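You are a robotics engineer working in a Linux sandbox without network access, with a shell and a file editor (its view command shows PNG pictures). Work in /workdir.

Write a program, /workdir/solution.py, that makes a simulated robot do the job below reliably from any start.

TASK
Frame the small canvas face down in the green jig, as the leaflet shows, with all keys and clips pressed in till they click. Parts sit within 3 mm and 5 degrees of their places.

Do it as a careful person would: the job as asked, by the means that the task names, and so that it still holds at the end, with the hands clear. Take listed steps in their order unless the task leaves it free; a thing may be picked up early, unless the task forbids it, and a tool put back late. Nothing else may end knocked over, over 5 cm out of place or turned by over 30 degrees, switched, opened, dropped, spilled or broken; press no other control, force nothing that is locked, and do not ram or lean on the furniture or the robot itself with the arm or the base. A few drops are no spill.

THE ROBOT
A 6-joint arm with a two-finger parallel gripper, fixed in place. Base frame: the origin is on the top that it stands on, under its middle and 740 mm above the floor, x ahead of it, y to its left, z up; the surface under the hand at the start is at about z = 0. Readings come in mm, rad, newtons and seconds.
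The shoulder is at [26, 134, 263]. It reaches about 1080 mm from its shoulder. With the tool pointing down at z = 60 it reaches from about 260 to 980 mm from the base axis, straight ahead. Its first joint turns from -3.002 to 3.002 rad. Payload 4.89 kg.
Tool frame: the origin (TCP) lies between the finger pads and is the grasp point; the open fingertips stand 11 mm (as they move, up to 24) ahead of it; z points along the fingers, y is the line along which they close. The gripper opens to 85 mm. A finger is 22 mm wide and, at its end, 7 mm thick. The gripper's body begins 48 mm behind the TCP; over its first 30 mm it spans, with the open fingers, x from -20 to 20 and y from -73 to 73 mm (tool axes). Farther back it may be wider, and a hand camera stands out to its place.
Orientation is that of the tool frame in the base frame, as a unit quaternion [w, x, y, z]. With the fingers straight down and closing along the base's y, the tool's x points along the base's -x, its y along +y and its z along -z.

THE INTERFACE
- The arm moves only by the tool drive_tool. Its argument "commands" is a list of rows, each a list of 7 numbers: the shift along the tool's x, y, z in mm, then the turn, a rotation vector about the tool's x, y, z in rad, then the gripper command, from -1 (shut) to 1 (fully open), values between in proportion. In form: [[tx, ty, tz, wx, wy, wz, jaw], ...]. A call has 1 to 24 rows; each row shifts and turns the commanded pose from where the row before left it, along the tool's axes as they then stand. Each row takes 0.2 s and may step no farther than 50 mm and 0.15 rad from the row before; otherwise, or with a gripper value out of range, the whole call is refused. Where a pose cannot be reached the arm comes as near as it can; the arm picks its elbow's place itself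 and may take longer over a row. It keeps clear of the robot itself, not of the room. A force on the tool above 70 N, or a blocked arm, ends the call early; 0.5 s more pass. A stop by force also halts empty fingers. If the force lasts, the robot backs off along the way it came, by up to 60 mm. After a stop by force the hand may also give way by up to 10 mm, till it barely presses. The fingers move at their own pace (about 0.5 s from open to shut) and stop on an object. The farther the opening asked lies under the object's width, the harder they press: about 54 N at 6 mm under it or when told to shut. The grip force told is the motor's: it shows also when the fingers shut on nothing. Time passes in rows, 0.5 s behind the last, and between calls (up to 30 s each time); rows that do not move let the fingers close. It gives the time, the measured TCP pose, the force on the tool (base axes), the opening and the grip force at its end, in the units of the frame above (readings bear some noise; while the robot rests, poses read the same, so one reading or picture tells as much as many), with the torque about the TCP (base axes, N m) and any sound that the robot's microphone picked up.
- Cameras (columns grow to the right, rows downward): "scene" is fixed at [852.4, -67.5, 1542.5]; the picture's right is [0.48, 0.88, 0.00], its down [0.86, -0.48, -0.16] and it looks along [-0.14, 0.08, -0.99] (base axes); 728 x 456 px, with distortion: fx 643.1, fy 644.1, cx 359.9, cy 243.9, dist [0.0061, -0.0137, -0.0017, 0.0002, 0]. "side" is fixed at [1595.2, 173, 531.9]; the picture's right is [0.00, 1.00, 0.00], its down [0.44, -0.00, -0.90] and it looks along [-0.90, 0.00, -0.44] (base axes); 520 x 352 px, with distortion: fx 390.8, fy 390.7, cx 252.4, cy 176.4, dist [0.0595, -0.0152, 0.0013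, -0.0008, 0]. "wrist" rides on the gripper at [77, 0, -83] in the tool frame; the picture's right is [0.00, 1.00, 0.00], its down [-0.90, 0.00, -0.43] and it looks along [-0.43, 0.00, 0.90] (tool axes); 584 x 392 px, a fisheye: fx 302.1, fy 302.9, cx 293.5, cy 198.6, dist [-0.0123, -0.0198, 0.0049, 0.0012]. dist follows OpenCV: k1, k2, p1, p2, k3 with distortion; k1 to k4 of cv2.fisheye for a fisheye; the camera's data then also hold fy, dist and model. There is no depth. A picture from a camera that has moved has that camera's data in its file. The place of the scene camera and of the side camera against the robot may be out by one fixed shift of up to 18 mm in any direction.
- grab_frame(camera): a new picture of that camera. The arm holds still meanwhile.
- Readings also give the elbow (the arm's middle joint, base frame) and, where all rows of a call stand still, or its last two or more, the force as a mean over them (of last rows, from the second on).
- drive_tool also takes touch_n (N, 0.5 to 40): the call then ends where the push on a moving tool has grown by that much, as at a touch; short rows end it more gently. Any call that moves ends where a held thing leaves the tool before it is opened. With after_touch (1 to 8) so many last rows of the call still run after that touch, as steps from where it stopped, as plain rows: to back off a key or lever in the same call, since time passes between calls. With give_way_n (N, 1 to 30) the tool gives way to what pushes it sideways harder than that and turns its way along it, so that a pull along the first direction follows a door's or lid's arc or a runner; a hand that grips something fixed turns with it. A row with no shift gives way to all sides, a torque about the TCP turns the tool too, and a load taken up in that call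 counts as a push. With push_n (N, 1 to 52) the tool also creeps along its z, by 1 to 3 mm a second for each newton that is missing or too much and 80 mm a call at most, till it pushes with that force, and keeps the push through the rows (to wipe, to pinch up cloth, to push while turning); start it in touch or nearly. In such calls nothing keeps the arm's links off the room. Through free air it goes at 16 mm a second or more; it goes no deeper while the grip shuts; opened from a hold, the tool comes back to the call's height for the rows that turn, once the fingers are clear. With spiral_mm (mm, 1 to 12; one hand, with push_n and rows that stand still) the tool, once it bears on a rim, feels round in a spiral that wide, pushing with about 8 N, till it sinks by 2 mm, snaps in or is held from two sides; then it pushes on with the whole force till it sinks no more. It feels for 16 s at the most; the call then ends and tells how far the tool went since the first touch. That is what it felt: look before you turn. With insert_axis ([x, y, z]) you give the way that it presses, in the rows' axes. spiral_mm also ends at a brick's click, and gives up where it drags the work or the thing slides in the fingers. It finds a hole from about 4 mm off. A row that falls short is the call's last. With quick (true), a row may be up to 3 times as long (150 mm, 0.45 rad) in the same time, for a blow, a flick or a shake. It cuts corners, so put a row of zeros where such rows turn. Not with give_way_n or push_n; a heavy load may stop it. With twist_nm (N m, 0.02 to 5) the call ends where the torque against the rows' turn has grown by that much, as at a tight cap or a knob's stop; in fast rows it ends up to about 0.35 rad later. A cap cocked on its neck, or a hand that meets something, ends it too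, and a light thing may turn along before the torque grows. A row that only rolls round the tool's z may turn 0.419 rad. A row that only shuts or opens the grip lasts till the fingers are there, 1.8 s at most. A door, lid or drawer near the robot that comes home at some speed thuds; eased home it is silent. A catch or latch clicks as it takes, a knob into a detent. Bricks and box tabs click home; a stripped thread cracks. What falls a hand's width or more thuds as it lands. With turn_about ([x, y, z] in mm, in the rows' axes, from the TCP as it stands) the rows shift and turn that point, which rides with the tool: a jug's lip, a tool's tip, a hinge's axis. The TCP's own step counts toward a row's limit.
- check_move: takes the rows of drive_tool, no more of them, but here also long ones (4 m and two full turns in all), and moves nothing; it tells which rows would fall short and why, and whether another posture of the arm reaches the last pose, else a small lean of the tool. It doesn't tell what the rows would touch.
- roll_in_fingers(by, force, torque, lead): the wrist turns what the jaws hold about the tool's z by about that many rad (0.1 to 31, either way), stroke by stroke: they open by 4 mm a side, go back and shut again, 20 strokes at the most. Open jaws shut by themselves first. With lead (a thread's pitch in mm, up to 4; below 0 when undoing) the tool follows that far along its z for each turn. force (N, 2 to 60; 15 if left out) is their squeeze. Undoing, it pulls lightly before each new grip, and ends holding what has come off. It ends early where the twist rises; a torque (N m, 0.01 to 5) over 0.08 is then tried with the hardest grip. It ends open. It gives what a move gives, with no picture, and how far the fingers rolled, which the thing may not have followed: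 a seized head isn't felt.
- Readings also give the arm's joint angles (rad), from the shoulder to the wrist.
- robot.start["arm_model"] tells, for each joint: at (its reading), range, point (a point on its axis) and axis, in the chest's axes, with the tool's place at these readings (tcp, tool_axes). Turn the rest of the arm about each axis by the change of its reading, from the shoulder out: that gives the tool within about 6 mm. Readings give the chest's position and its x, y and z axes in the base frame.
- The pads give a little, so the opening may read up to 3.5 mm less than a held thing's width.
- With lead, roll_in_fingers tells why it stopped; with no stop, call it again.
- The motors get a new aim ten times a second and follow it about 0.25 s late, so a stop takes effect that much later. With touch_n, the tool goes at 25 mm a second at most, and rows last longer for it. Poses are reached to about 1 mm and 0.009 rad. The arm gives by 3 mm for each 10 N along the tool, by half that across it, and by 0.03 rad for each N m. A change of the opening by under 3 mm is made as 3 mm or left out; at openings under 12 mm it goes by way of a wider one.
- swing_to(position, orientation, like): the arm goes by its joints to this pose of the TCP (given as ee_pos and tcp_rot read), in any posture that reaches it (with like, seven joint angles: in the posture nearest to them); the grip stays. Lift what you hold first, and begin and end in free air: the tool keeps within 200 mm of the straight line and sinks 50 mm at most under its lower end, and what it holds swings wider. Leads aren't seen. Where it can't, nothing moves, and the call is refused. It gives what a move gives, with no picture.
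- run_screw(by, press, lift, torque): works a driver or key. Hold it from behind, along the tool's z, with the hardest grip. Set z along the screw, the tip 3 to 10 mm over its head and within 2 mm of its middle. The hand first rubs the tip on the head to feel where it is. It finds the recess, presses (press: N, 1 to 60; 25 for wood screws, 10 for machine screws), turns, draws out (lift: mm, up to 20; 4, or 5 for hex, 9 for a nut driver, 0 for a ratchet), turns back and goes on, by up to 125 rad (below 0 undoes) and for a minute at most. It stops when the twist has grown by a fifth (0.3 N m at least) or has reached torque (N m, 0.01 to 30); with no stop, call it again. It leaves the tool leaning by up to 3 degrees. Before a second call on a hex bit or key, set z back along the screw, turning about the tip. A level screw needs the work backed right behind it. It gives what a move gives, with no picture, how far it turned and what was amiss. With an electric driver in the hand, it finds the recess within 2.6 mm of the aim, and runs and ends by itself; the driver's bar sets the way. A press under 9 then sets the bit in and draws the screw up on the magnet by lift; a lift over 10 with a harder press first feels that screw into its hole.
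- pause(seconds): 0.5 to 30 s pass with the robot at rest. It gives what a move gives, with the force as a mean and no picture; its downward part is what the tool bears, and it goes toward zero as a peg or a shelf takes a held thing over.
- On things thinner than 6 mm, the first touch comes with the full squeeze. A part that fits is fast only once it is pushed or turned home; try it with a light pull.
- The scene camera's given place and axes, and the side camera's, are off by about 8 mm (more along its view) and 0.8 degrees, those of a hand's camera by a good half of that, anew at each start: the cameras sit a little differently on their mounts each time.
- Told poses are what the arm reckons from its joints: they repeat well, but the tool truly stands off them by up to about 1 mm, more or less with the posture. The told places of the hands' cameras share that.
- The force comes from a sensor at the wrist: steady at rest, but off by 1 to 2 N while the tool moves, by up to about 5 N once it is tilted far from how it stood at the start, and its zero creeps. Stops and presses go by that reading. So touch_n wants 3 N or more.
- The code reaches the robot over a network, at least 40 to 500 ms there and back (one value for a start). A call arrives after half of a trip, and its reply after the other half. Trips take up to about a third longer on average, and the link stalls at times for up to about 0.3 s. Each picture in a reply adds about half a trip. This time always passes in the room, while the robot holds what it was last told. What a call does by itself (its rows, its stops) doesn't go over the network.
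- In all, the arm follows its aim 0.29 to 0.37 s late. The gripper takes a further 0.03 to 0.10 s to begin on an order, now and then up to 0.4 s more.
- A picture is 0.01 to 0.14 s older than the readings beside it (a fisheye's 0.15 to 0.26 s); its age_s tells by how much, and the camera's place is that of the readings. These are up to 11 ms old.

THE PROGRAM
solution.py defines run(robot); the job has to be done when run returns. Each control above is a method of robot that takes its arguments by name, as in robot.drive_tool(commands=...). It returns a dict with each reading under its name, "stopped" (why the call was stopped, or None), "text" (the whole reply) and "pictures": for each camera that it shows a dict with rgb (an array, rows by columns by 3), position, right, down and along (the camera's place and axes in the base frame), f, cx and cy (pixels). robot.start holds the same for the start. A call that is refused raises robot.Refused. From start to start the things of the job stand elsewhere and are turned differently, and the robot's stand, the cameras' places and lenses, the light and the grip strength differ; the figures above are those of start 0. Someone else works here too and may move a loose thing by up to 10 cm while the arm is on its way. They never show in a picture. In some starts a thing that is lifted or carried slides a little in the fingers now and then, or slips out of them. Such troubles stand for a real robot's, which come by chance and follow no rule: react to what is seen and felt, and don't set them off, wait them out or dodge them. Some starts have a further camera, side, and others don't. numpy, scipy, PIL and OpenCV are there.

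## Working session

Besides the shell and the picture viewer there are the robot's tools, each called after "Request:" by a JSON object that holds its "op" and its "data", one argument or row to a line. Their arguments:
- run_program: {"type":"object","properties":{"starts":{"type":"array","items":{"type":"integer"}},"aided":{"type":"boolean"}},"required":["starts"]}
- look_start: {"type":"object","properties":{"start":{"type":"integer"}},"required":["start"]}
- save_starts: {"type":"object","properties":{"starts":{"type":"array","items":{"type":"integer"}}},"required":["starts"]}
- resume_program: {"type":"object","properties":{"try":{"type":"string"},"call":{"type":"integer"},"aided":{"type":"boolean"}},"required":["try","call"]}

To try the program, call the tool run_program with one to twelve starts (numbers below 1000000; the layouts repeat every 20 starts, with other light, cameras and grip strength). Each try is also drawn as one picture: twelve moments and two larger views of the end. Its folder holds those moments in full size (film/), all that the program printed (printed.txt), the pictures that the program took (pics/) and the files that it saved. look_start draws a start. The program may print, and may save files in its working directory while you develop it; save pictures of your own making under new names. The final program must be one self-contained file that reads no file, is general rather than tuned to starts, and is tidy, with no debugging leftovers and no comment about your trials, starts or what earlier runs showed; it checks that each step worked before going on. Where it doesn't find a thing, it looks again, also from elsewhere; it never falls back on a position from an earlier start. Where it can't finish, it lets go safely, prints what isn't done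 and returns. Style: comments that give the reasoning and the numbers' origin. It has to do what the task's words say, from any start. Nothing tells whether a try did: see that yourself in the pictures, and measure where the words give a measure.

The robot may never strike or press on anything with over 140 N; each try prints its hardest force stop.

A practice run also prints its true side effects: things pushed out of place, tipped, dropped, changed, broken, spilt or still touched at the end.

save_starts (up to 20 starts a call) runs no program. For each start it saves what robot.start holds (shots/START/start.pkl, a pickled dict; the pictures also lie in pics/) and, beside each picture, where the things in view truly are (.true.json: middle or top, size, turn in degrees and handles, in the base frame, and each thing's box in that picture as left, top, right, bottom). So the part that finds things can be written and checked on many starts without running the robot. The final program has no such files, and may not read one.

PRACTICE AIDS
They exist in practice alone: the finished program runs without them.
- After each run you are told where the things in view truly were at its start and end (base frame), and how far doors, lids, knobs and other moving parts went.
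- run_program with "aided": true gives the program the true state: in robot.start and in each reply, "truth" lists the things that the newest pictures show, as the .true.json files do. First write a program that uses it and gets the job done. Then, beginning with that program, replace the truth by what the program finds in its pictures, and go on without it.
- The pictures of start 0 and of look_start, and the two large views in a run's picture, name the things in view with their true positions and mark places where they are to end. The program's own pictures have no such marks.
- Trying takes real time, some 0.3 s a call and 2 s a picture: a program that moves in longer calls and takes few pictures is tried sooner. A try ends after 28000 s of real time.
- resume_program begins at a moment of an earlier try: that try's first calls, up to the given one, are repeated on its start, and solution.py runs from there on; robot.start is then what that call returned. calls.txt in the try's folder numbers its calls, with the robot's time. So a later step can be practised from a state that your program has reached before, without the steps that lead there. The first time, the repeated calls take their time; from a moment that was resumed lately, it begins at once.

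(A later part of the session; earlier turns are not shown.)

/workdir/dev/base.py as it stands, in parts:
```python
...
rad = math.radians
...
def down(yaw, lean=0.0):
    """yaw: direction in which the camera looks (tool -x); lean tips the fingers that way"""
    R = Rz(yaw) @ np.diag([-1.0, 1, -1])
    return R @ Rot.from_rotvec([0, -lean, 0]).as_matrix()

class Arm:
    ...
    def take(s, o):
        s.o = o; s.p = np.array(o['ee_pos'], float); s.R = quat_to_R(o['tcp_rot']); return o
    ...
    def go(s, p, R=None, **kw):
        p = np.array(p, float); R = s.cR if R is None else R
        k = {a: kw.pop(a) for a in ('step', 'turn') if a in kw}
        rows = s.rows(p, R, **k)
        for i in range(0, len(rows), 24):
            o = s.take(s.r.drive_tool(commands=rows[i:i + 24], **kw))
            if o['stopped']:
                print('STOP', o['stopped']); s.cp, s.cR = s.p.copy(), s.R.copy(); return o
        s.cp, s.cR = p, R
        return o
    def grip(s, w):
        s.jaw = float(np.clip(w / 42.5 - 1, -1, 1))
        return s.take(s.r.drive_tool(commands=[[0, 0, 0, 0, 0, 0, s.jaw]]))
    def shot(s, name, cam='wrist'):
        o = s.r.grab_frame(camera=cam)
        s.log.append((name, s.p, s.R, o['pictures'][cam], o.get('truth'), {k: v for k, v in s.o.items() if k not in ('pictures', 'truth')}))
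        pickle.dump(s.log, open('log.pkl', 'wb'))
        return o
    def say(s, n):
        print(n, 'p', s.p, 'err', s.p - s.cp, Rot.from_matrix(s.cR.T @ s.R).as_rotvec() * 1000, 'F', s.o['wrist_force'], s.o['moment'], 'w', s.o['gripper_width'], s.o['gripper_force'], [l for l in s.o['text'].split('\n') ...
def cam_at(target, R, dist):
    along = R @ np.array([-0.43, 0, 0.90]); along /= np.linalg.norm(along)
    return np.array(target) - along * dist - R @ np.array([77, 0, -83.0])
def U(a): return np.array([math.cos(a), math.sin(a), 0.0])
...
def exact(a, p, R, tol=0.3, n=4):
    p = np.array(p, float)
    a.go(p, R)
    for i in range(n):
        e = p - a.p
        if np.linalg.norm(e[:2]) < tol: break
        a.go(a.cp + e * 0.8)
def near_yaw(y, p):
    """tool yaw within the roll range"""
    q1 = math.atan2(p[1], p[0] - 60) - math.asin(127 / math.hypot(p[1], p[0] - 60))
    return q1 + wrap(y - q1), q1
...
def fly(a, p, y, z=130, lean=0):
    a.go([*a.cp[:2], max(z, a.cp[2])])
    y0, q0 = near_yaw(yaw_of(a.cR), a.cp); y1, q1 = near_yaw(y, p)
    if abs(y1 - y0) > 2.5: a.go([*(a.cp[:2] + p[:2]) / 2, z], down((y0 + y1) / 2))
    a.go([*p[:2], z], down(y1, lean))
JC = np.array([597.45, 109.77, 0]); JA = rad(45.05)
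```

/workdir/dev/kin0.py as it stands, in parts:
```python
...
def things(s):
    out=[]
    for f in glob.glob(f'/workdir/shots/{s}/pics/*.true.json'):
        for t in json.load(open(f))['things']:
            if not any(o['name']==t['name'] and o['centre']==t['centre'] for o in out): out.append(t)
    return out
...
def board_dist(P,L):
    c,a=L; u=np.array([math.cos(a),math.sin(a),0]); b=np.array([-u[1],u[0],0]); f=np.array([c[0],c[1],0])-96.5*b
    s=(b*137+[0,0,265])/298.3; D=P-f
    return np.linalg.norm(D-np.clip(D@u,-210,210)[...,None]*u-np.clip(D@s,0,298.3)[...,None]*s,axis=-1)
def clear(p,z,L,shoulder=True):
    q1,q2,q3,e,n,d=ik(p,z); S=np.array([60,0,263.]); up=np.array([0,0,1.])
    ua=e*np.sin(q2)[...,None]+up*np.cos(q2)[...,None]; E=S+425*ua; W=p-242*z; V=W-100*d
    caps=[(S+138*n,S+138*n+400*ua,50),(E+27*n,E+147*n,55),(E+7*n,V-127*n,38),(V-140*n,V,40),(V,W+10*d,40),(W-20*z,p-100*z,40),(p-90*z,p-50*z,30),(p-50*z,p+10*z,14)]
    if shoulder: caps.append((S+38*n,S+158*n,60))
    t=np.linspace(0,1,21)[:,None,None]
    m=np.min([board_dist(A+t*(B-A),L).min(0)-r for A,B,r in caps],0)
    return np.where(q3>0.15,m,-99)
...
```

View /workdir/view/a.png

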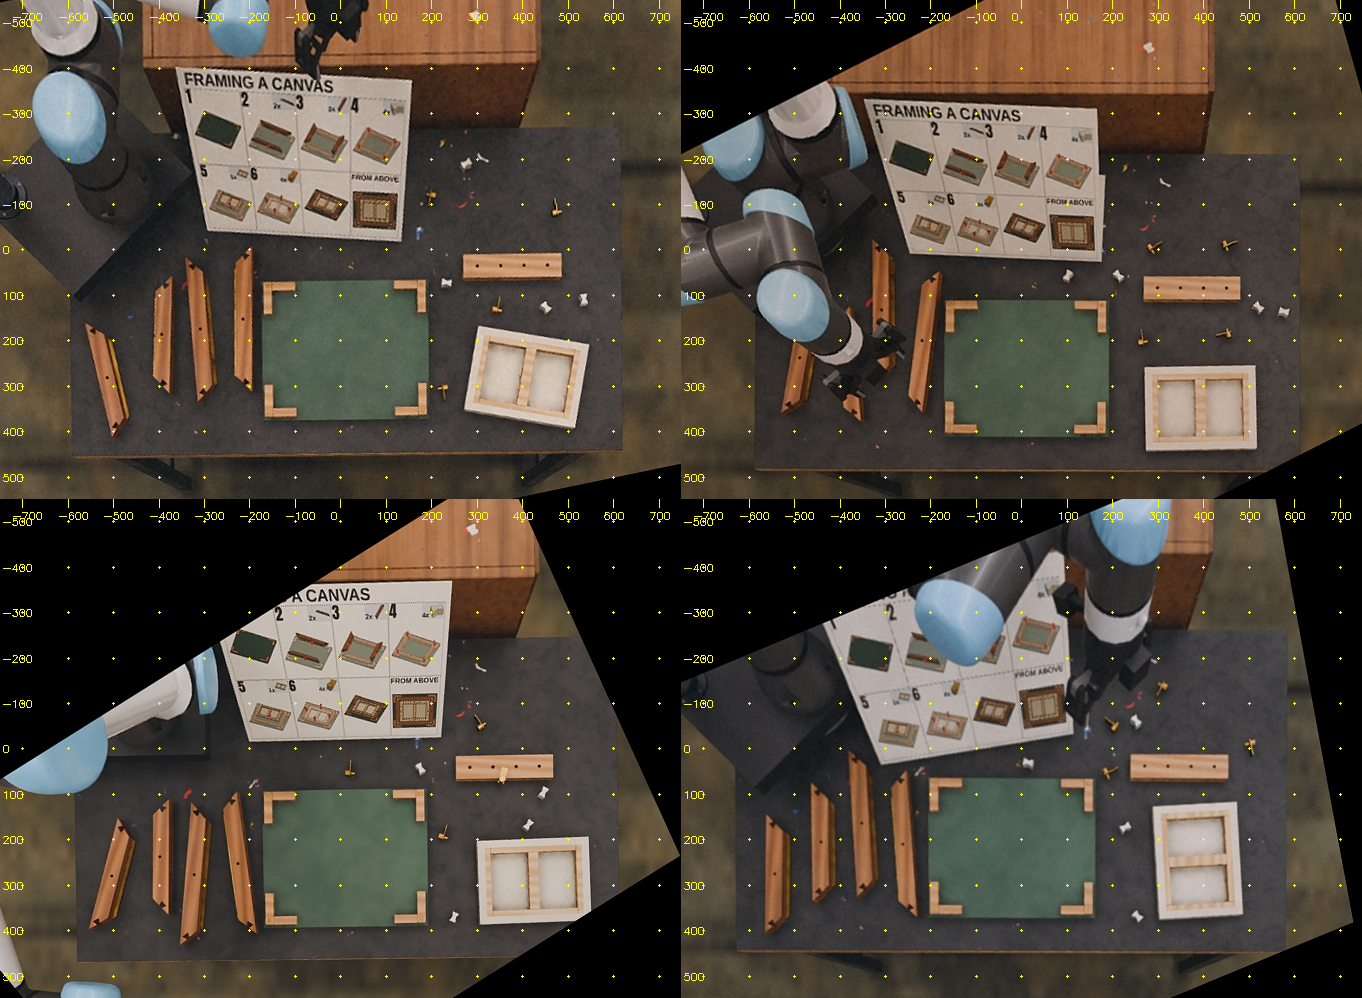

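View /workdir/view/b.png

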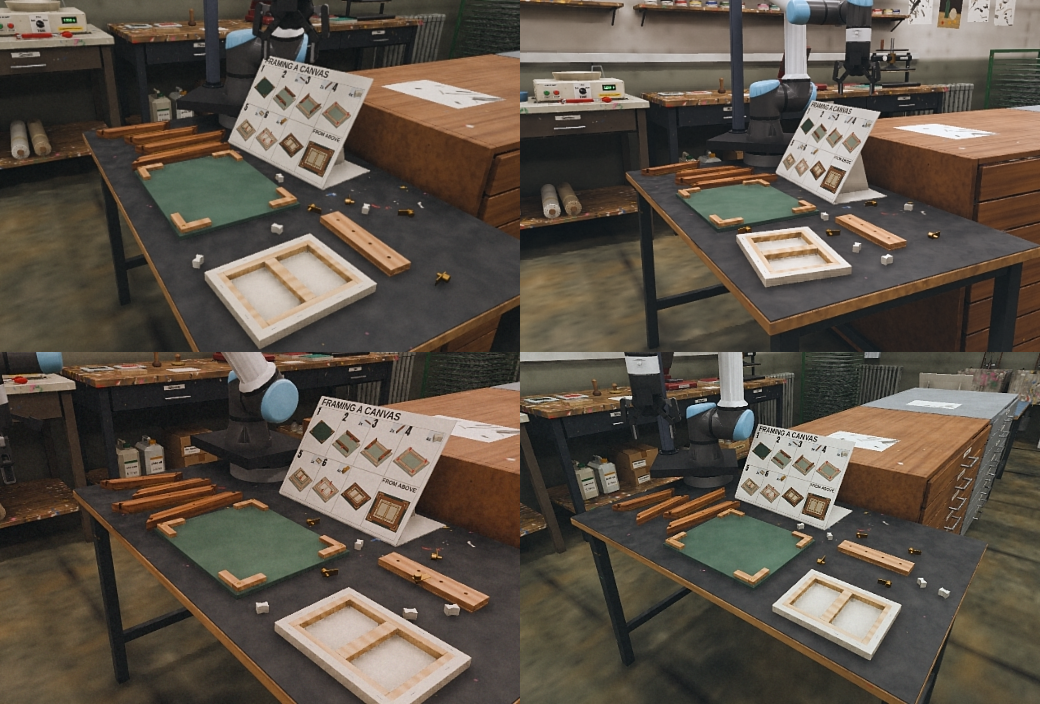

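```bash
cd /workdir && sed -i 's/S+138\*n+400\*ua,50)/S+138*n+400*ua,42)/' dev/kin0.py && python3 - <<'E'
import sys; sys.path.insert(0,'dev')
from kin0 import *
az,le=np.meshgrid(np.radians(np.arange(0,360,15)),np.radians(np.arange(0,46,5))); az=az.ravel(); le=le.ravel()
Z=np.stack([np.sin(le)*np.cos(az),np.sin(le)*np.sin(az),-np.cos(le)],-1)
ph=np.radians(np.arange(-80,70,3)); n=np.stack([-np.sin(ph),np.cos(ph),0*ph],-1)
def sweep(L): return min(board_dist(np.array([60,0,263.])+n*k,L).min() for k in (100,130,158))-60
for s in range(20):
    T=things(s); lf=[t for t in T if t['name']=='leaflet']
    if not T: continue
    ta=math.radians(90 if s in(6,7,9,12,14,16) else 45); u=np.array([math.cos(ta),math.sin(ta)]); v=np.array([-u[1],u[0]])
    J=np.array([597,110.]) if ta<1 else np.array([345,400.]); 
    if s==2: J=np.array([562,75.])
    if s in (12,16,9): J=np.array([345,400.])
    P=[t for t in T if t['name'] in('dovetail key','canvas clip')]
    uv=lambda t:(int((np.array(t['centre'][:2])-J)@u),int((np.array(t['centre'][:2])-J)@v))
    if not lf: print(s,'none',[uv(t) for t in P]); continue
    c=np.array(lf[0]['centre'][:2]); a=math.radians(lf[0]['yaw'])
    far=[t for t in P if np.hypot(t['centre'][0]-60,t['centre'][1])>820]
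    def worst(L): return min([clear(np.array([*t['centre'][:2],7.])-Z*15,Z,L).max() for t in far]+[99])
    r=[]
    for du in (0,50,100,150,200,300):
        L=(J+u*((c-J)@u+du)+v*372,ta); r.append((du,int(sweep(L)),int(worst(L))))
    print(s,uv(lf[0]),'now',int(sweep((c,a))),int(worst((c,a))),'back:',r,'behind',[uv(t) for t in P if uv(t)[1]>240])
E
```

```text
0 (-61, 344) now -20 8 back: [(0, -3, -2), (50, 40, 16), (100, 86, 35), (150, 133, 55), (200, 181, 74), (300, 278, 75)] behind [(282, 263), (224, 275)]
1 (0, 367) now 48 21 back: [(0, 50, 24), (50, 96, 45), (100, 144, 66), (150, 192, 86), (200, 240, 98), (300, 338, 64)] behind [(322, 267)]
2 (-91, 309) now -58 42 back: [(0, -58, -10), (50, -28, 3), (100, 14, 25), (150, 59, 48), (200, 105, 72), (300, 201, 98)] behind [(213, 268), (319, 342), (265, 271)]
3 (-53, 370) now -4 -10 back: [(0, 2, -1), (50, 47, 18), (100, 93, 38), (150, 140, 57), (200, 188, 24), (300, 285, -29)] behind [(173, 374), (176, 241), (395, 374)]
4 (-79, 344) now -23 -8 back: [(0, -19, 0), (50, 23, 23), (100, 68, 48), (150, 115, 73), (200, 163, 80), (300, 260, 11)] behind [(185, 322), (456, 300), (263, 393)]
5 (0, 367) now 48 22 back: [(0, 50, 25), (50, 96, 44), (100, 144, 64), (150, 192, 85), (200, 240, 80), (300, 338, 23)] behind [(301, 374), (274, 318), (512, 242)]
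6 none [(233, -166), (235, -88), (221, 14), (475, 108), (336, 325), (98, 204), (265, 104), (321, 78)]
7 none [(235, -131), (13, 196), (399, 66), (295, 292), (166, 192), (344, 172), (433, 136), (218, 53)]
8 (-94, 304) now -59 16 back: [(0, -30, -8), (50, 11, 14), (100, 55, 37), (150, 102, 61), (200, 149, 49), (300, 246, -13)] behind [(277, 318), (382, 327)]
9 (29, 337) now 8 -2 back: [(0, 32, 41), (50, 77, 67), (100, 123, 92), (150, 170, 99), (200, 218, 99), (300, 314, 99)] behind [(377, 362), (294, 274), (355, 247)]
10 (-38, 410) now 36 43 back: [(0, 16, 9), (50, 61, 30), (100, 107, 50), (150, 155, 71), (200, 203, 50), (300, 301, -12)] behind [(129, 263), (451, 298), (237, 304)]
12 (9, 359) now 7 35 back: [(0, 15, 36), (50, 59, 60), (100, 104, 82), (150, 151, 88), (200, 198, 58), (300, 295, -12)] behind [(492, 287), (316, 252), (285, 318)]
13 (-2, 314) now 31 -11 back: [(0, 48, 36), (50, 94, 60), (100, 142, 66), (150, 190, 32), (200, 238, -12), (300, 336, -29)] behind [(410, 354), (349, 251), (272, 249)]
14 none [(270, 168), (389, 78), (339, 310), (461, 248), (307, 217), (340, 134), (365, -83), (155, 206)]
15 (-65, 357) now -14 -10 back: [(0, -7, 1), (50, 36, 23), (100, 82, 46), (150, 129, 69), (200, 177, 91), (300, 274, 99)] behind [(317, 340), (232, 249)]
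16 (5, 359) now 6 18 back: [(0, 12, 24), (50, 55, 47), (100, 101, 70), (150, 147, 94), (200, 194, 72), (300, 291, 28)] behind [(273, 309)]
17 none [(504, 134), (429, 76), (90, 202), (251, 69), (560, 124), (280, 267), (199, 202), (444, 272)]
18 (-98, 309) now -56 -8 back: [(0, -33, -7), (50, 7, 17), (100, 52, 43), (150, 98, 69), (200, 145, 87), (300, 242, 6)] behind [(193, 295), (124, 281), (430, 276)]
19 (0, 418) now 70 76 back: [(0, 50, 58), (50, 96, 69), (100, 144, 47), (150, 192, 8), (200, 240, -16), (300, 338, -26)] behind [(135, 248), (262, 381), (368, 381), (412, 335)]
```

```bash
cd /workdir && cat >> dev/base.py <<'E'
def truth(a, name, near=None, cam='scene'):
    T = [t for t in a.r.grab_frame(camera=cam)['truth'] if name in t['name']]
    return T if near is None else min(T, key=lambda t: np.linalg.norm(np.subtract(t['centre'][:2], near[:2])))
def brief(t): return (t['name'][:6], t['centre'], t['yaw'], t['tilt'], t['foot_top_z'])
def extra(o): return {k: v for k, v in o.items() if k not in ('text', 'time_s', 'tcp_rot', 'moment', 'joint angles', 'elbow', "joints allow a turn about the tool's z of", 'chest position', 'chest axes', 'truth', 'pictures', 'gripper_force')}
def still(a, n=1, **kw):
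    o = a.take(a.r.drive_tool(commands=[[0, 0, 0, 0, 0, 0, a.jaw]] * n, **kw))
    if kw: a.cp = a.p.copy(); print(extra(o))
    return o
def best_k(y0, p0, y1, p1):
    return min((0, math.pi), key=lambda k: max(abs(near_yaw(y0 + k, p0)[0] - near_yaw(0, p0)[1]), abs(near_yaw(y1 + k, p1)[0] - near_yaw(0, p1)[1])))
E
cat > dev/ex5.py <<'E'
def run(robot):
    a = Arm(robot)
    a.go([575, 150, 330])
    T = truth(a, 'moulding')
    T = sorted(T, key=lambda t: (t['name'], -t['centre'][1]))
    for t, ta, off in ((T[0], JA + math.pi, 125), (T[1], JA, 125), (T[2], JA + math.pi / 2, 155), (T[3], JA - math.pi / 2, 155)):
        g = JC - (off - 17) * U(ta + math.pi / 2)
        for attempt in range(3):
            ya = rad(t['yaw']); c = np.array(t['centre'], float) - 3.5 * U(ya + math.pi / 2)
            k = best_k(ya, c, ta, g)
            a.grip(48); fly(a, c, ya + k, z=90)
            t2 = truth(a, t['name'], t['centre'], 'wrist')
            if t2['centre'] == t['centre']: break
            t = t2; print('moved')
        print(robot.check_move(commands=[[0, 0, 58, 0, 0, 0, 1]])['text'])
        a.go([*c[:2], 55]); a.go([*c[:2], 10 + 23], touch_n=5, step=3); a.say('down')
        a.grip(25); a.say('gripped')
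        a.go([*c[:2], 90]); a.say('lifted')
        fly(a, g, ta + k, z=90); exact(a, [*g[:2], 33 + 12 + 27], down(ta + k))
        a.go([*a.cp[:2], 33 + 12 - 2], touch_n=5, step=2); a.say('set')
        if a.p[2] > 47: still(a, push_n=10, spiral_mm=3)
        a.grip(48); a.say('open'); a.go([*a.cp[:2], 90])
    R = down(JA, rad(-20)); a.go(cam_at(JC, R, 300), R); o = a.shot('frame')
    print([brief(t) for t in o['truth'] if 'mould' in t['name']])
    for su, sv in ((1, 1), (1, -1)):
        c = JC + U(JA) * su * 138 + U(JA + math.pi / 2) * sv * 108 + [0, 0, 36]
        R = down(0, rad(-15)); a.go(cam_at(c, R, 140), R); a.shot('corner')
E
cat dev/base.py dev/ex5.py > solution.py
```

```text
(no output)
```

Request:
{"op": "run_program", "data": {
  "starts": [1],
  "aided": true
}}

```text
start 1: the program ran to its end; ended at 156 s after 77 calls; force stops 0; side effects: none; picture: runs/007_start1/film.png
truly, at the start (base frame, mm): long frame moulding middle [392.0, -24.0, 12.0], turned 141.0 degrees; short frame moulding middle [331.0, -181.0, 12.0], turned 136.0 degrees; long frame moulding middle [345.0, -98.0, 12.0], turned -42.0 degrees; short frame moulding middle [276.0, -253.0, 12.0], turned -35.0 degrees; small canvas middle [886.0, 344.0, 9.0], turned 44.0 degrees; dovetail key middle [693.0, 319.0, 8.0], turned 103.0 degrees; canvas clip middle [662.0, 358.0, 7.0], turned 154.0 degrees; dovetail key middle [737.0, 271.0, 8.0], turned 137.0 degrees; canvas clip middle [955.0, 524.0, 7.0], turned -43.0 degrees; dovetail key middle [605.0, 370.0, 8.0], turned 84.0 degrees; canvas clip middle [636.0, 527.0, 7.0], turned -133.0 degrees; dovetail key middle [826.0, 623.0, 8.0], turned 102.0 degrees; canvas clip middle [501.0, 332.0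, 7.0], turned -67.0 degrees; leaflet middle [337.0, 370.0, 133.0], turned 45.0 degrees
truly, at the end (base frame, mm): long frame moulding middle [493.0, 120.0, 31.0], turned -164.0 degrees; short frame moulding middle [777.0, 210.0, 21.0], turned 150.0 degrees; long frame moulding middle [670.0, 38.0, 24.0], turned 44.0 degrees; short frame moulding middle [272.0, -259.0, 12.0], turned -35.0 degrees; small canvas middle [886.0, 344.0, 9.0], turned 44.0 degrees; dovetail key middle [693.0, 319.0, 8.0], turned 103.0 degrees; canvas clip middle [662.0, 358.0, 7.0], turned 154.0 degrees; dovetail key middle [737.0, 271.0, 8.0], turned 137.0 degrees; canvas clip middle [955.0, 524.0, 7.0], turned -43.0 degrees; dovetail key middle [605.0, 370.0, 8.0], turned 84.0 degrees; canvas clip middle [636.0, 527.0, 7.0], turned -133.0 degrees; dovetail key middle [826.0, 623.0, 8.0], turned 102.0 degrees; canvas clip middle [501.0, 332.0, 7.0], turned -67.0 degrees; clip holder middle [728.0, 488.0, 8.0], turned 45.0 degrees
m two sides; the commanded pose is now the measured one'}
open p [671.9  35.   47.6] err [ 0.1  0.  -0.1] [ 3.83 -9.27 27.85] F [-0.3, 0.3, 0.5] [-0.03, -0.05, -0.01] w 48.5 0.2 []
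every row is in reach
down p [ 327.2 -168.6   29.7] err [-6.23  9.88 -3.3 ] [-5.21 -2.21 28.71] F [-0.4, 0.0, 0.8] [0.0, -0.07, 0.0] w 48.5 0.0 []
gripped p [ 327.3 -168.5   29.9] err [-6.13  9.98 -3.1 ] [-5.21 -2.21 28.71] F [-0.7, -0.3, 0.2] [0.04, -0.11, 0.01] w 34.0 43.9 []
lifted p [ 327.1 -168.6   86.4] err [-6.33  9.88 -3.6 ] [-5.21 -2.21 28.71] F [-0.5, -0.2, -1.1] [0.04, -0.06, -0.01] w 34.0 44.1 []
STOP stopped in row 7: the force on the tool changed by as much as was asked; the commanded pose now lies on the row's line, as far along as the tool got
set p [695.6 207.7  64.7] err [0. 0. 0.] [0. 0. 0.] F [0.2, -0.1, 0.0] [-0.05, -0.04, 0.0] w 34.0 44.3 []
{'stopped': 'stopped in row 1: it sank and bears again, or is held from two sides; the commanded pose is now the measured one', 'ee_pos': [693.2, 205.4, 54.8], 'wrist_force': [0.6, 0.0, 1.4], 'mean force': [-0.82, 0.37, 7.01], 'gripper_width': 34.0, 'the tool went since the first touch': [-2.4, -2.4, -9.0], 'stopped in row 1': 'it sank and bears again, or is held from two sides; the commanded pose is now the measured one'}
open p [693.2 205.4  54.7] err [ 0.   0.  -0.1] [ 15.69 -89.64 -18.35] F [0.1, -0.2, 0.3] [0.06, 0.02, 0.0] w 47.9 0.1 []
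every row is in reach
down p [ 282.5 -264.1   47.2] err [ 8.51 -8.23 14.2 ] [ 32.37 -83.63 -15.48] F [-0.2, 0.1, 0.4] [0.0, -0.02, 0.01] w 47.9 0.0 []
gripped p [ 282.6 -263.9   48. ] err [ 8.61 -8.03 15.  ] [ 32.37 -83.63 -15.48] F [-0.4, 1.8, 6.5] [0.07, 0.08, -0.03] w 25.2 0.4 []
lifted p [ 279.9 -259.5  103.5] err [ 5.91 -3.63 13.5 ] [ 32.37 -83.63 -15.48] F [-0.4, -0.2, -0.2] [0.03, -0.06, -0.01] w 25.2 0.1 []
set p [501.    9.6  47.7] err [ 3.68 -4.35  4.7 ] [ 17.92 -87.52 -14.95] F [-0.3, 0.2, 0.5] [-0.01, -0.03, 0.0] w 25.2 0.0 []
{'stopped': None, 'ee_pos': [500.1, 11.8, 36.4], 'wrist_force': [2.6, -3.8, 8.1], 'mean force': [0.08, -0.2, 8.0], 'gripper_width': 25.2, 'the tool went since the first touch': [-1.3, 2.6, -0.2]}
open p [499.9  11.6  36.8] err [-0.2 -0.2  0.4] [ 18.56 -96.46  -6.03] F [0.0, -0.9, 0.5] [0.15, -0.02, -0.01] w 47.9 0.0 []
[('long f', [493.0, 120.0, 31.0], -164.0, 4, [10.0, 52.0]), ('short ', [700.0, 195.0, 39.0], 134.0, 8, [12.0, 66.0]), ('long f', [669.0, 38.0, 24.0], 44.0, 0, [12.0, 36.0]), ('short ', [272.0, -259.0, 12.0], -35.0, 0, [0.0, 24.0])]
```

```bash
cd /workdir; head -24 runs/007_start1/printed.txt | cut -c1-250; tail -1 runs/007_start1/calls.txt
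```

```text
every row is in reach
down p [394.2 -21.8  33.4] err [-0.   -0.52  0.4 ] [ 3.77 -1.34 -3.65] F [-0.4, -0.1, 1.2] [0.02, -0.05, 0.0] w 47.9 0.0 []
gripped p [394.2 -21.8  33.3] err [-0.   -0.52  0.3 ] [ 1.89 -0.67 -3.65] F [-1.1, 0.6, 4.9] [0.09, 0.07, -0.08] w 34.0 36.9 []
lifted p [394.  -21.7  89.8] err [-0.2  -0.42 -0.2 ] [ 4.44  0.55 -3.65] F [-0.4, -0.1, -1.3] [0.02, -0.05, -0.01] w 34.0 36.2 []
STOP stopped in row 11: the held thing left the tool; the commanded pose is now the measured one
set p [520.9 186.1  43.6] err [-0.12  0.03  0.6 ] [-0.77  1.85  0.38] F [-0.1, 0.3, 0.4] [-0.03, -0.01, 0.0] w 25.2 0.1 []
open p [520.9 186.1  43.6] err [-0.12  0.03  0.6 ] [-0.77  1.85  0.38] F [0.0, 0.1, 0.4] [-0.01, 0.0, 0.0] w 47.9 0.2 []
every row is in reach
down p [ 342.8 -100.8   33.1] err [ 0.14 -0.2   0.1 ] [ 0.72  1.87 -0.99] F [0.0, 0.2, 0.6] [-0.03, 0.0, 0.0] w 47.9 0.0 []
gripped p [ 342.7 -100.7   33.2] err [ 0.04 -0.1   0.2 ] [ 0.    0.   -0.99] F [-0.6, 0.2, 0.5] [-0.03, -0.09, -0.01] w 34.0 36.7 []
lifted p [ 342.7 -100.    89.7] err [ 0.04  0.6  -0.3 ] [ 0.72  1.87 -0.99] F [0.1, 0.3, -1.8] [-0.03, 0.01, -0.02] w 34.0 37.0 []
STOP stopped in row 15: the force on the tool changed by as much as was asked; the commanded pose now lies on the row's line, as far along as the tool got
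set p [673.6  33.9  48. ] err [0. 0. 0.] [0. 0. 0.] F [-0.9, 0.4, 2.7] [-0.21, 0.14, -0.08] w 34.0 36.7 []
{'stopped': 'stopped in row 1: it sank and bears again, or is held from two sides; the commanded pose is now the measured one', 'ee_pos': [671.8, 35.0, 47.7], 'wrist_force': [-0.4, 1.2, 0.7], 'mean force': [-0.44, 1.71, 6.55], 'gripper_width': 34.0, 
open p [671.9  35.   47.6] err [ 0.1  0.  -0.1] [ 3.83 -9.27 27.85] F [-0.3, 0.3, 0.5] [-0.03, -0.05, -0.01] w 48.5 0.2 []
every row is in reach
down p [ 327.2 -168.6   29.7] err [-6.23  9.88 -3.3 ] [-5.21 -2.21 28.71] F [-0.4, 0.0, 0.8] [0.0, -0.07, 0.0] w 48.5 0.0 []
gripped p [ 327.3 -168.5   29.9] err [-6.13  9.98 -3.1 ] [-5.21 -2.21 28.71] F [-0.7, -0.3, 0.2] [0.04, -0.11, 0.01] w 34.0 43.9 []
lifted p [ 327.1 -168.6   86.4] err [-6.33  9.88 -3.6 ] [-5.21 -2.21 28.71] F [-0.5, -0.2, -1.1] [0.04, -0.06, -0.01] w 34.0 44.1 []
STOP stopped in row 7: the force on the tool changed by as much as was asked; the commanded pose now lies on the row's line, as far along as the tool got
set p [695.6 207.7  64.7] err [0. 0. 0.] [0. 0. 0.] F [0.2, -0.1, 0.0] [-0.05, -0.04, 0.0] w 34.0 44.3 []
{'stopped': 'stopped in row 1: it sank and bears again, or is held from two sides; the commanded pose is now the measured one', 'ee_pos': [693.2, 205.4, 54.8], 'wrist_force': [0.6, 0.0, 1.4], 'mean force': [-0.82, 0.37, 7.01], 'gripper_width': 34.0, 
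open p [693.2 205.4  54.7] err [ 0.   0.  -0.1] [ 15.69 -89.64 -18.35] F [0.1, -0.2, 0.3] [0.06, 0.02, 0.0] w 47.9 0.1 []
every row is in reach
77 155.6 s grab_frame
```

```bash
cd /workdir && python3 - <<'E'
s=open('dev/base.py').read()
s=s.replace("""                print('STOP', o['stopped']); s.cp, s.cR = s.p.copy(), s.R.copy(); return o
""","""                print('STOP', o['stopped'][:70])
                if 'line' in o['stopped']:
                    d = p - s.cp; t = np.clip((s.p - s.cp) @ d / max(d @ d, 1e-9), 0, 1)
                    s.cp = s.cp + t * d; s.cR = s.cR @ Rot.from_rotvec(t * Rot.from_matrix(s.cR.T @ R).as_rotvec()).as_matrix()
                else: s.cp, s.cR = s.p.copy(), s.R.copy()
                return o
            if 'short' in o['text']: print(o['text'])
""")
s=s.replace("if kw: a.cp = a.p.copy(); print(extra(o))","if kw: a.cp, a.cR = a.p.copy(), a.R.copy(); print(extra(o))")
s=s.replace("if 'sound' in l or 'heard' in l or 'click' in l","if 'sound' in l or 'hear' in l or 'click' in l")
open('dev/base.py','w').write(s)
E
cat > dev/ex5.py <<'E'
def run(robot):
    a = Arm(robot)
    a.go([*a.cp[:2], 380]); a.go([575, 150, 380]); a.go([575, 150, 330])
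    T = truth(a, 'moulding')
    T = sorted(T, key=lambda t: (t['name'], -t['centre'][1]))
    for t, ta, off in ((T[0], JA + math.pi, 125), (T[1], JA, 125), (T[2], JA + math.pi / 2, 155), (T[3], JA - math.pi / 2, 155)):
        inw = U(ta + math.pi / 2); al = U(ta)
        g = JC - (off - 17) * inw
        for attempt in range(3):
            ya = rad(t['yaw']); c = np.array(t['centre'], float) - 3.5 * U(ya + math.pi / 2)
            sh = 0 if off == 125 else 30 * np.sign(U(ya) @ (c - [60, 0, 0]))
            c = c + sh * U(ya)
            k = best_k(ya, c, ta, g)
            a.grip(48); fly(a, c, ya + k, z=90)
            t2 = truth(a, t['name'], t['centre'], 'wrist')
            if t2['centre'] == t['centre']: break
            t = t2; print('moved')
        print(robot.check_move(commands=[[0, 0, 58, 0, 0, 0, 1]])['text'])
        a.go([*c[:2], 55]); a.go([*c[:2], 10 + 23], touch_n=5, step=3); a.say('down')
        a.grip(0); a.say('gripped')
        a.go([*c[:2], 90]); a.say('lifted')
        g = g + sh * al; g[2] = 45
        fly(a, g, ta + k, z=90); R = down(ta + k)
        if off == 125:
            tilt = Rot.from_rotvec(inw * rad(3.5)).as_matrix()
            a.go(g + 2 * inw - 3 * al + [0, 0, 35], tilt @ R)
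            a.go(g + 2 * inw - 3 * al + [0, 0, 13], tilt @ R, touch_n=4, step=3); a.say('tilted')
            a.go(g + 2 * inw + 2.5 * al + [0, 0, 13], tilt @ R, step=1); a.say('preload')
            a.go(g + 2 * inw + 1.4 * al + [0, 0, 1], R, step=2); a.say('level')
            a.go(g - 1.2 * inw + [0, 0, 0.5], R, step=1); a.say('out')
            a.go(g - 0.5 * inw + [0, 0, 0], R, step=1); a.say('out')
        else:
            a.go(g - 3 * inw + [0, 0, 28], R)
            a.go(g - 3 * inw + [0, 0, 13], R, touch_n=4, step=3); a.say('between')
            a.go(g + 0.8 * inw + [0, 0, 13], R, step=1); a.say('preload')
            a.go(g + 0.8 * inw + [0, 0, 0], R, step=2, touch_n=12); a.say('down')
            a.go(g, R, step=2); a.say('relax')
        a.grip(46); a.say('open'); a.go([*a.cp[:2], 90])
    R = down(JA, rad(-20)); a.go(cam_at(JC, R, 300), R); o = a.shot('frame')
    print([brief(t) for t in o['truth'] if 'mould' in t['name']])
    for su, sv in ((1, 1), (1, -1), (-1, -1), (-1, 1)):
        c = JC + U(JA) * su * 138 + U(JA + math.pi / 2) * sv * 108 + [0, 0, 36]
        R = down(0, rad(-15)); a.go(cam_at(c, R, 150), R); a.shot('corner')
    a.go([600, 110, 120], down(0))
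E
cat dev/base.py dev/ex5.py > solution.py
```

```text
(no output)
```

Request:
{"op": "run_program", "data": {
  "starts": [5],
  "aided": true
}}

```text
start 5: the program ran to its end; ended at 128 s after 89 calls; force stops 0; side effects: none; picture: runs/008_start5/film.png
truly, at the start (base frame, mm): long frame moulding middle [418.0, -32.0, 12.0], turned -43.0 degrees; short frame moulding middle [366.0, -205.0, 12.0], turned 141.0 degrees; long frame moulding middle [402.0, -110.0, 12.0], turned -44.0 degrees; short frame moulding middle [215.0, -228.0, 12.0], turned -40.0 degrees; small canvas middle [917.0, 346.0, 9.0], turned 39.0 degrees; dovetail key middle [494.0, 330.0, 8.0], turned -20.0 degrees; canvas clip middle [762.0, 434.0, 7.0], turned -97.0 degrees; dovetail key middle [715.0, 293.0, 8.0], turned 30.0 degrees; canvas clip middle [597.0, 450.0, 7.0], turned 140.0 degrees; dovetail key middle [546.0, 588.0, 8.0], turned -75.0 degrees; canvas clip middle [566.0, 529.0, 7.0], turned -126.0 degrees; dovetail key middle [694.0, 334.0, 8.0], turned 135.0 degrees; canvas clip middle [788.0, 644.0, 7.0], turned -57.0 degrees; leaflet middle [337.0, 370.0, 133.0], turned 45.0 degrees; proof sheet middle [35.0, 672.0, 160.0], its own corners [[215.0, 703.0, 160.0], [66.0, 851.0, 160.0], [-144.0, 641.0, 160.0], [5.0, 493.0, 160.0]], 100% lying open
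truly, at the end (base frame, mm): long frame moulding middle [524.0, 184.0, 24.0], turned -135.0 degrees; short frame moulding middle [692.0, 205.0, 24.0], turned 135.0 degrees; long frame moulding middle [473.0, -95.0, 12.0], turned -30.0 degrees; short frame moulding middle [503.0, 15.0, 24.0], turned -45.0 degrees; small canvas middle [917.0, 346.0, 9.0], turned 39.0 degrees; dovetail key middle [494.0, 330.0, 8.0], turned -20.0 degrees; canvas clip middle [762.0, 434.0, 7.0], turned -97.0 degrees; dovetail key middle [715.0, 293.0, 8.0], turned 30.0 degrees; canvas clip middle [597.0, 450.0, 7.0], turned 140.0 degrees; dovetail key middle [546.0, 588.0, 8.0], turned -75.0 degrees; canvas clip middle [566.0, 529.0, 7.0], turned -126.0 degrees; dovetail key middle [694.0, 334.0, 8.0], turned 135.0 degrees; canvas clip middle [788.0, 644.0, 7.0], turned -57.0 degrees; leaflet middle [337.0, 370.0, 133.0], turned 45.0 degrees; clip holder middle [728.0, 488.0, 8.0], turned 45.0 degrees
pen p [674.1  33.4  45.6] err [-0.14  0.28  0.6 ] [ 0.77 -1.85  0.38] F [0.7, 0.8, 0.2] [-0.12, 0.09, 0.01] w 46.8 0.1 []
every row is in reach
down p [ 392.3 -221.8   33.6] err [ 0.78 -0.64  0.6 ] [ 2.    5.66 -3.65] F [0.3, -0.9, 0.8] [0.11, 0.03, -0.01] w 46.8 0.1 []
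gripped p [ 392.2 -221.7   33.7] err [ 0.68 -0.54  0.7 ] [ 2.    5.66 -3.65] F [-1.4, 0.7, 0.6] [-0.26, -0.38, -0.04] w 34.0 54.7 []
lifted p [ 392.1 -221.5   90.6] err [ 0.58 -0.34  0.6 ] [ 1.34  3.77 -3.65] F [0.5, -0.5, -1.5] [0.04, 0.05, -0.02] w 34.0 55.4 []
between p [718.7 188.2  58.2] err [ 0.4  -0.16  0.2 ] [-2.61 -1.08 -4.94] F [0.4, -0.3, -0.9] [0.01, 0.02, 0.0] w 34.0 55.8 []
preload p [716.  185.9  59. ] err [0.39 0.23 1.  ] [-5.99 -4.01  1.37] F [3.8, -0.7, 0.0] [0.06, 0.03, -0.24] w 34.0 55.3 []
down p [716.2 185.6  49.1] err [ 0.59 -0.07  4.1 ] [-10.64  10.89   1.37] F [0.8, -2.3, 8.8] [0.47, 0.3, -0.17] w 34.0 55.5 []
relax p [716.6 186.   49.1] err [ 0.42 -0.24  4.1 ] [-6.95  9.37 -0.48] F [-1.6, -3.0, 9.6] [0.3, 0.23, -0.06] w 34.0 55.3 []
open p [716.6 186.   49.1] err [ 0.42 -0.24  4.1 ] [-6.95  9.37 -0.48] F [0.0, 0.1, -0.2] [-0.02, 0.01, 0.02] w 46.0 0.1 []
every row is in reach
down p [ 236.4 -249.2   33. ] err [0.67 0.76 0.  ] [ 0.    0.   -0.25] F [0.6, 0.1, 0.9] [-0.04, 0.1, 0.01] w 48.8 0.2 []
gripped p [ 236.5 -249.2   32.9] err [ 0.77  0.76 -0.1 ] [0.   0.   2.32] F [1.3, 0.4, 2.3] [0.32, 0.43, -0.18] w 34.0 54.8 []
lifted p [ 236.7 -249.8   88.5] err [ 0.97  0.16 -1.5 ] [ -3.08 -20.17  -4.01] F [2.8, -2.0, -6.3] [-0.31, -0.56, 0.02] w 34.0 54.9 []
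STOP stopped in row 4: the force on the tool changed by as much as was aske
between p [518.5 -10.7  69. ] err [-0.57  0.51  0.  ] [ 0.32 -4.46 -4.94] F [0.6, -0.7, -0.5] [0.09, 0.12, 0.0] w 34.0 55.0 []
preload p [521.2  -7.6  57.9] err [-0.55  0.92 -0.1 ] [ 0.32 -4.46 -6.79] F [0.1, -0.6, -0.2] [-0.08, -0.03, 0.06] w 34.0 55.1 []
down p [521.8  -8.2  45.5] err [0.05 0.32 0.5 ] [ 1.66 14.47 -6.79] F [-0.1, -1.3, 2.9] [0.35, 0.37, 0.1] w 34.0 55.8 []
relax p [521.5  -8.7  45.2] err [0.31 0.39 0.2 ] [-0.96 13.38 -3.09] F [-0.6, 1.0, 2.6] [0.31, 0.38, -0.04] w 34.0 54.8 []
open p [521.3  -8.6  44.6] err [ 0.11  0.49 -0.4 ] [ 3.38  2.93 -3.09] F [0.6, -0.7, 0.2] [0.1, 0.07, 0.0] w 46.0 0.1 []
[('long f', [524.0, 184.0, 24.0], -135.0, 0, [12.0, 36.0]), ('short ', [692.0, 205.0, 24.0], 135.0, 0, [12.0, 36.0]), ('long f', [473.0, -95.0, 12.0], -30.0, 0, [0.0, 24.0]), ('short ', [503.0, 15.0, 24.0], -45.0, 0, [12.0, 36.0])]
```

```bash
cd /workdir; head -24 runs/008_start5/printed.txt | cut -c1-250; tail -1 runs/008_start5/calls.txt
```

```text
every row is in reach
down p [415.2 -35.6  32.3] err [-0.41 -1.04 -0.7 ] [-0.73 -1.86  3.09] F [0.2, -0.6, 0.9] [0.1, 0.05, -0.01] w 48.0 0.1 []
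gripped p [415.1 -35.6  32.4] err [-0.51 -1.04 -0.6 ] [-0.73 -1.86  3.09] F [1.5, -1.3, -0.4] [0.16, 0.21, 0.0] w 34.0 55.7 []
lifted p [414.8 -35.4  89.5] err [-0.81 -0.84 -0.5 ] [-0.73 -1.86  3.09] F [0.4, -0.7, -1.6] [0.09, 0.03, -0.05] w 34.0 55.3 []
tilted p [523.  186.   57.2] err [-1.55 -0.78 -0.8 ] [-0.04  1.71 -0.39] F [0.5, -0.1, -1.4] [0.02, 0.09, 0.03] w 34.0 54.7 []
preload p [519.9 181.8  57.6] err [-0.77 -1.09 -0.4 ] [-0.04  1.71 -0.39] F [1.9, 1.8, -1.0] [-0.05, 0.03, -0.01] w 34.0 55.3 []
level p [521.2 183.3  46.4] err [-0.24 -0.37  0.4 ] [ 0.77 -1.85  4.84] F [2.5, 2.5, -0.7] [0.04, 0.02, -0.05] w 34.0 55.1 []
out p [519.5 185.4  45. ] err [-0.67 -1.52 -0.5 ] [-2.93 -3.38  0.38] F [1.7, -2.2, -1.7] [-0.04, -0.04, 0.02] w 34.0 55.9 []
out p [519.6 185.4  44.6] err [-1.06 -1.02 -0.4 ] [ 0.77 -1.85  0.38] F [0.7, -0.4, -0.7] [0.0, 0.01, 0.0] w 34.0 54.9 []
open p [519.6 185.4  44.6] err [-1.06 -1.02 -0.4 ] [ 0.77 -1.85  0.38] F [0.2, -0.2, 1.0] [0.02, 0.01, -0.01] w 46.0 0.1 []
every row is in reach
down p [ 398.9 -113.2   32.7] err [-0.67 -0.68 -0.3 ] [0.75 1.85 0.87] F [0.3, -0.8, 0.6] [0.11, 0.03, 0.0] w 49.2 0.1 []
gripped p [ 398.9 -113.2   32.9] err [-0.67 -0.68 -0.1 ] [0.75 1.85 0.87] F [0.8, -0.8, 0.7] [0.21, 0.19, -0.02] w 34.0 54.8 []
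lifted p [ 398.8 -113.1   89.8] err [-0.77 -0.58 -0.2 ] [0.75 1.85 0.87] F [-0.2, -0.5, -1.6] [0.08, -0.02, -0.02] w 34.0 55.2 []
STOP stopped in row 7: the held thing left the tool; the commanded pose is 
tilted p [670.5  33.2  57.9] err [ 0.15  0.44 -0.1 ] [-2.97 -1.67 -0.48] F [0.1, 0.2, 2.0] [-0.03, 0.02, 0.02] w 0.0 43.4 []
preload p [674.3  37.2  58.8] err [0.07 0.55 0.8 ] [-2.97 -1.67 -0.48] F [-0.8, -1.0, -0.3] [0.13, -0.11, 0.0] w 0.0 42.9 []
level p [673.7  36.3  46.8] err [0.24 0.43 0.8 ] [ 0.77 -1.85  0.38] F [0.5, 0.2, 0.3] [-0.06, 0.09, 0.01] w 0.0 42.6 []
out p [675.   32.5  46.8] err [ 0.27 -0.12  1.3 ] [ 0.77 -1.85  0.38] F [0.3, -0.4, 0.2] [0.05, 0.06, -0.01] w 0.0 43.3 []
out p [673.9  32.8  45.6] err [-0.34 -0.32  0.6 ] [ 0.77 -1.85  0.38] F [-0.1, 0.4, -0.4] [-0.05, 0.01, 0.01] w 0.0 42.8 []
open p [674.1  33.4  45.6] err [-0.14  0.28  0.6 ] [ 0.77 -1.85  0.38] F [0.7, 0.8, 0.2] [-0.12, 0.09, 0.01] w 46.8 0.1 []
every row is in reach
down p [ 392.3 -221.8   33.6] err [ 0.78 -0.64  0.6 ] [ 2.    5.66 -3.65] F [0.3, -0.9, 0.8] [0.11, 0.03, -0.01] w 46.8 0.1 []
gripped p [ 392.2 -221.7   33.7] err [ 0.68 -0.54  0.7 ] [ 2.    5.66 -3.65] F [-1.4, 0.7, 0.6] [-0.26, -0.38, -0.04] w 34.0 54.7 []
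89 128.4 s drive_tool
```

```bash
cd /workdir && cat > dev/ex6.py <<'E'
def run(robot):
    a = Arm(robot); a.jaw = 46 / 42.5 - 1
    t = truth(a, 'long', [473, -95]); ta, off = JA, 125
    inw = U(ta + math.pi / 2); al = U(ta); g = JC - (off - 17) * inw; g[2] = 45
    ya = rad(t['yaw']); c = np.array(t['centre'], float) - 3.5 * U(ya + math.pi / 2)
    k = best_k(ya, c, ta, g)
    a.grip(48); fly(a, c, ya + k, z=90)
    a.go([*c[:2], 55]); a.go([*c[:2], 10 + 23], touch_n=5, step=3); a.say('down')
    a.grip(0); a.go([*c[:2], 90]); fly(a, g, ta + k, z=90); R = down(ta + k); a.shot('held')
    a.go(g - 3 * inw + [0, 0, 28], R)
    a.go(g - 3 * inw + [0, 0, 13], R, touch_n=4, step=3); a.say('between')
    a.go(g + 0.8 * inw + [0, 0, 13], R, step=1); a.say('preload')
    a.go(g + 0.8 * inw + [0, 0, 0], R, step=2, touch_n=12); a.say('down')
    a.go(g, R, step=2); a.say('relax')
    a.grip(46); a.say('open'); a.go([*a.cp[:2], 90])
    for y in (-90, 0, 90, 160):
        R = down(rad(y), rad(-20)); a.go(cam_at(JC, R, 290), R); still(a); o = a.shot('frame')
    print([brief(t) for t in o['truth'] if 'mould' in t['name']])
    a.go([600, 110, 120], down(0))
    for su, sv in ((1, 1), (1, -1), (-1, -1), (-1, 1)):
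        c = JC + U(JA) * su * 138 + U(JA + math.pi / 2) * sv * 108 + [0, 0, 36]
        R = down(0, rad(-15)); a.go(cam_at(c, R, 150), R); still(a); a.shot('corner')
    a.go([600, 110, 120], down(0))
E
cat dev/base.py dev/ex6.py > solution.py
```

```text
(no output)
```

Request:
{"op": "resume_program", "data": {
  "try": "runs/008_start5",
  "call": 89,
  "aided": true
}}

```text
start 5: the program ran to its end; ended at 192 s after 44 calls; force stops 0; side effects: none; picture: runs/009_start5/film.png
truly, at the start (base frame, mm): long frame moulding middle [418.0, -32.0, 12.0], turned -43.0 degrees; short frame moulding middle [366.0, -205.0, 12.0], turned 141.0 degrees; long frame moulding middle [402.0, -110.0, 12.0], turned -44.0 degrees; short frame moulding middle [215.0, -228.0, 12.0], turned -40.0 degrees; small canvas middle [917.0, 346.0, 9.0], turned 39.0 degrees; dovetail key middle [494.0, 330.0, 8.0], turned -20.0 degrees; canvas clip middle [762.0, 434.0, 7.0], turned -97.0 degrees; dovetail key middle [715.0, 293.0, 8.0], turned 30.0 degrees; canvas clip middle [597.0, 450.0, 7.0], turned 140.0 degrees; dovetail key middle [546.0, 588.0, 8.0], turned -75.0 degrees; canvas clip middle [566.0, 529.0, 7.0], turned -126.0 degrees; dovetail key middle [694.0, 334.0, 8.0], turned 135.0 degrees; canvas clip middle [788.0, 644.0, 7.0], turned -57.0 degrees; leaflet middle [337.0, 370.0, 133.0], turned 45.0 degrees; proof sheet middle [35.0, 672.0, 160.0], its own corners [[215.0, 703.0, 160.0], [66.0, 851.0, 160.0], [-144.0, 641.0, 160.0], [5.0, 493.0, 160.0]], 100% lying open
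truly, at the end (base frame, mm): long frame moulding middle [524.0, 184.0, 24.0], turned -135.0 degrees; short frame moulding middle [692.0, 205.0, 24.0], turned 135.0 degrees; long frame moulding middle [671.0, 35.0, 24.0], turned 45.0 degrees; short frame moulding middle [502.0, 15.0, 24.0], turned -45.0 degrees; small canvas middle [917.0, 346.0, 9.0], turned 39.0 degrees; dovetail key middle [494.0, 330.0, 8.0], turned -20.0 degrees; canvas clip middle [762.0, 434.0, 7.0], turned -97.0 degrees; dovetail key middle [715.0, 293.0, 8.0], turned 30.0 degrees; canvas clip middle [597.0, 450.0, 7.0], turned 140.0 degrees; dovetail key middle [546.0, 588.0, 8.0], turned -75.0 degrees; canvas clip middle [566.0, 529.0, 7.0], turned -126.0 degrees; dovetail key middle [694.0, 334.0, 8.0], turned 135.0 degrees; canvas clip middle [788.0, 644.0, 7.0], turned -57.0 degrees; leaflet middle [337.0, 370.0, 133.0], turned 45.0 degrees; clip holder middle [728.0, 488.0, 8.0], turned 45.0 degrees
down p [471.2 -98.5  32.5] err [-0.05 -0.47 -0.5 ] [ 2.31 -6.83 -1.62] F [0.1, -0.3, 1.2] [0.05, 0.03, 0.0] w 48.8 0.0 []
between p [675.8  30.5  58.6] err [-0.21 -0.85  0.6 ] [ 9.69 -2.48  2.23] F [-0.3, 0.0, -0.6] [-0.03, -0.05, 0.01] w 34.0 55.9 []
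preload p [673.2  32.9  58.3] err [-0.12 -1.13  0.3 ] [ 9.69 -2.48  0.38] F [1.1, 0.2, -1.2] [-0.03, 0.04, 0.08] w 34.0 54.5 []
STOP stopped in row 7: the force on the tool changed by as much as was aske
down p [673.9  33.9  49.4] err [ 0.58 -0.13  0.  ] [11.4   9.06  0.38] F [1.3, 1.2, 0.5] [-0.09, -0.01, 0.1] w 34.0 55.4 []
relax p [673.9  33.1  45.8] err [ 0.02 -0.37  0.8 ] [  2.75 -11.85   0.38] F [-0.3, 3.3, 2.7] [0.14, -0.19, -0.12] w 34.0 55.6 []
open p [673.8  33.   45.4] err [-0.08 -0.47  0.4 ] [  3.51 -13.69   0.38] F [1.0, 0.4, 0.4] [-0.07, 0.13, -0.01] w 46.0 0.2 []
[('long f', [524.0, 184.0, 24.0], -135.0, 0, [12.0, 36.0]), ('short ', [692.0, 205.0, 24.0], 135.0, 0, [12.0, 36.0]), ('long f', [671.0, 35.0, 24.0], 45.0, 0, [12.0, 36.0]), ('short ', [502.0, 15.0, 24.0], -45.0, 0, [12.0, 36.0])]
```

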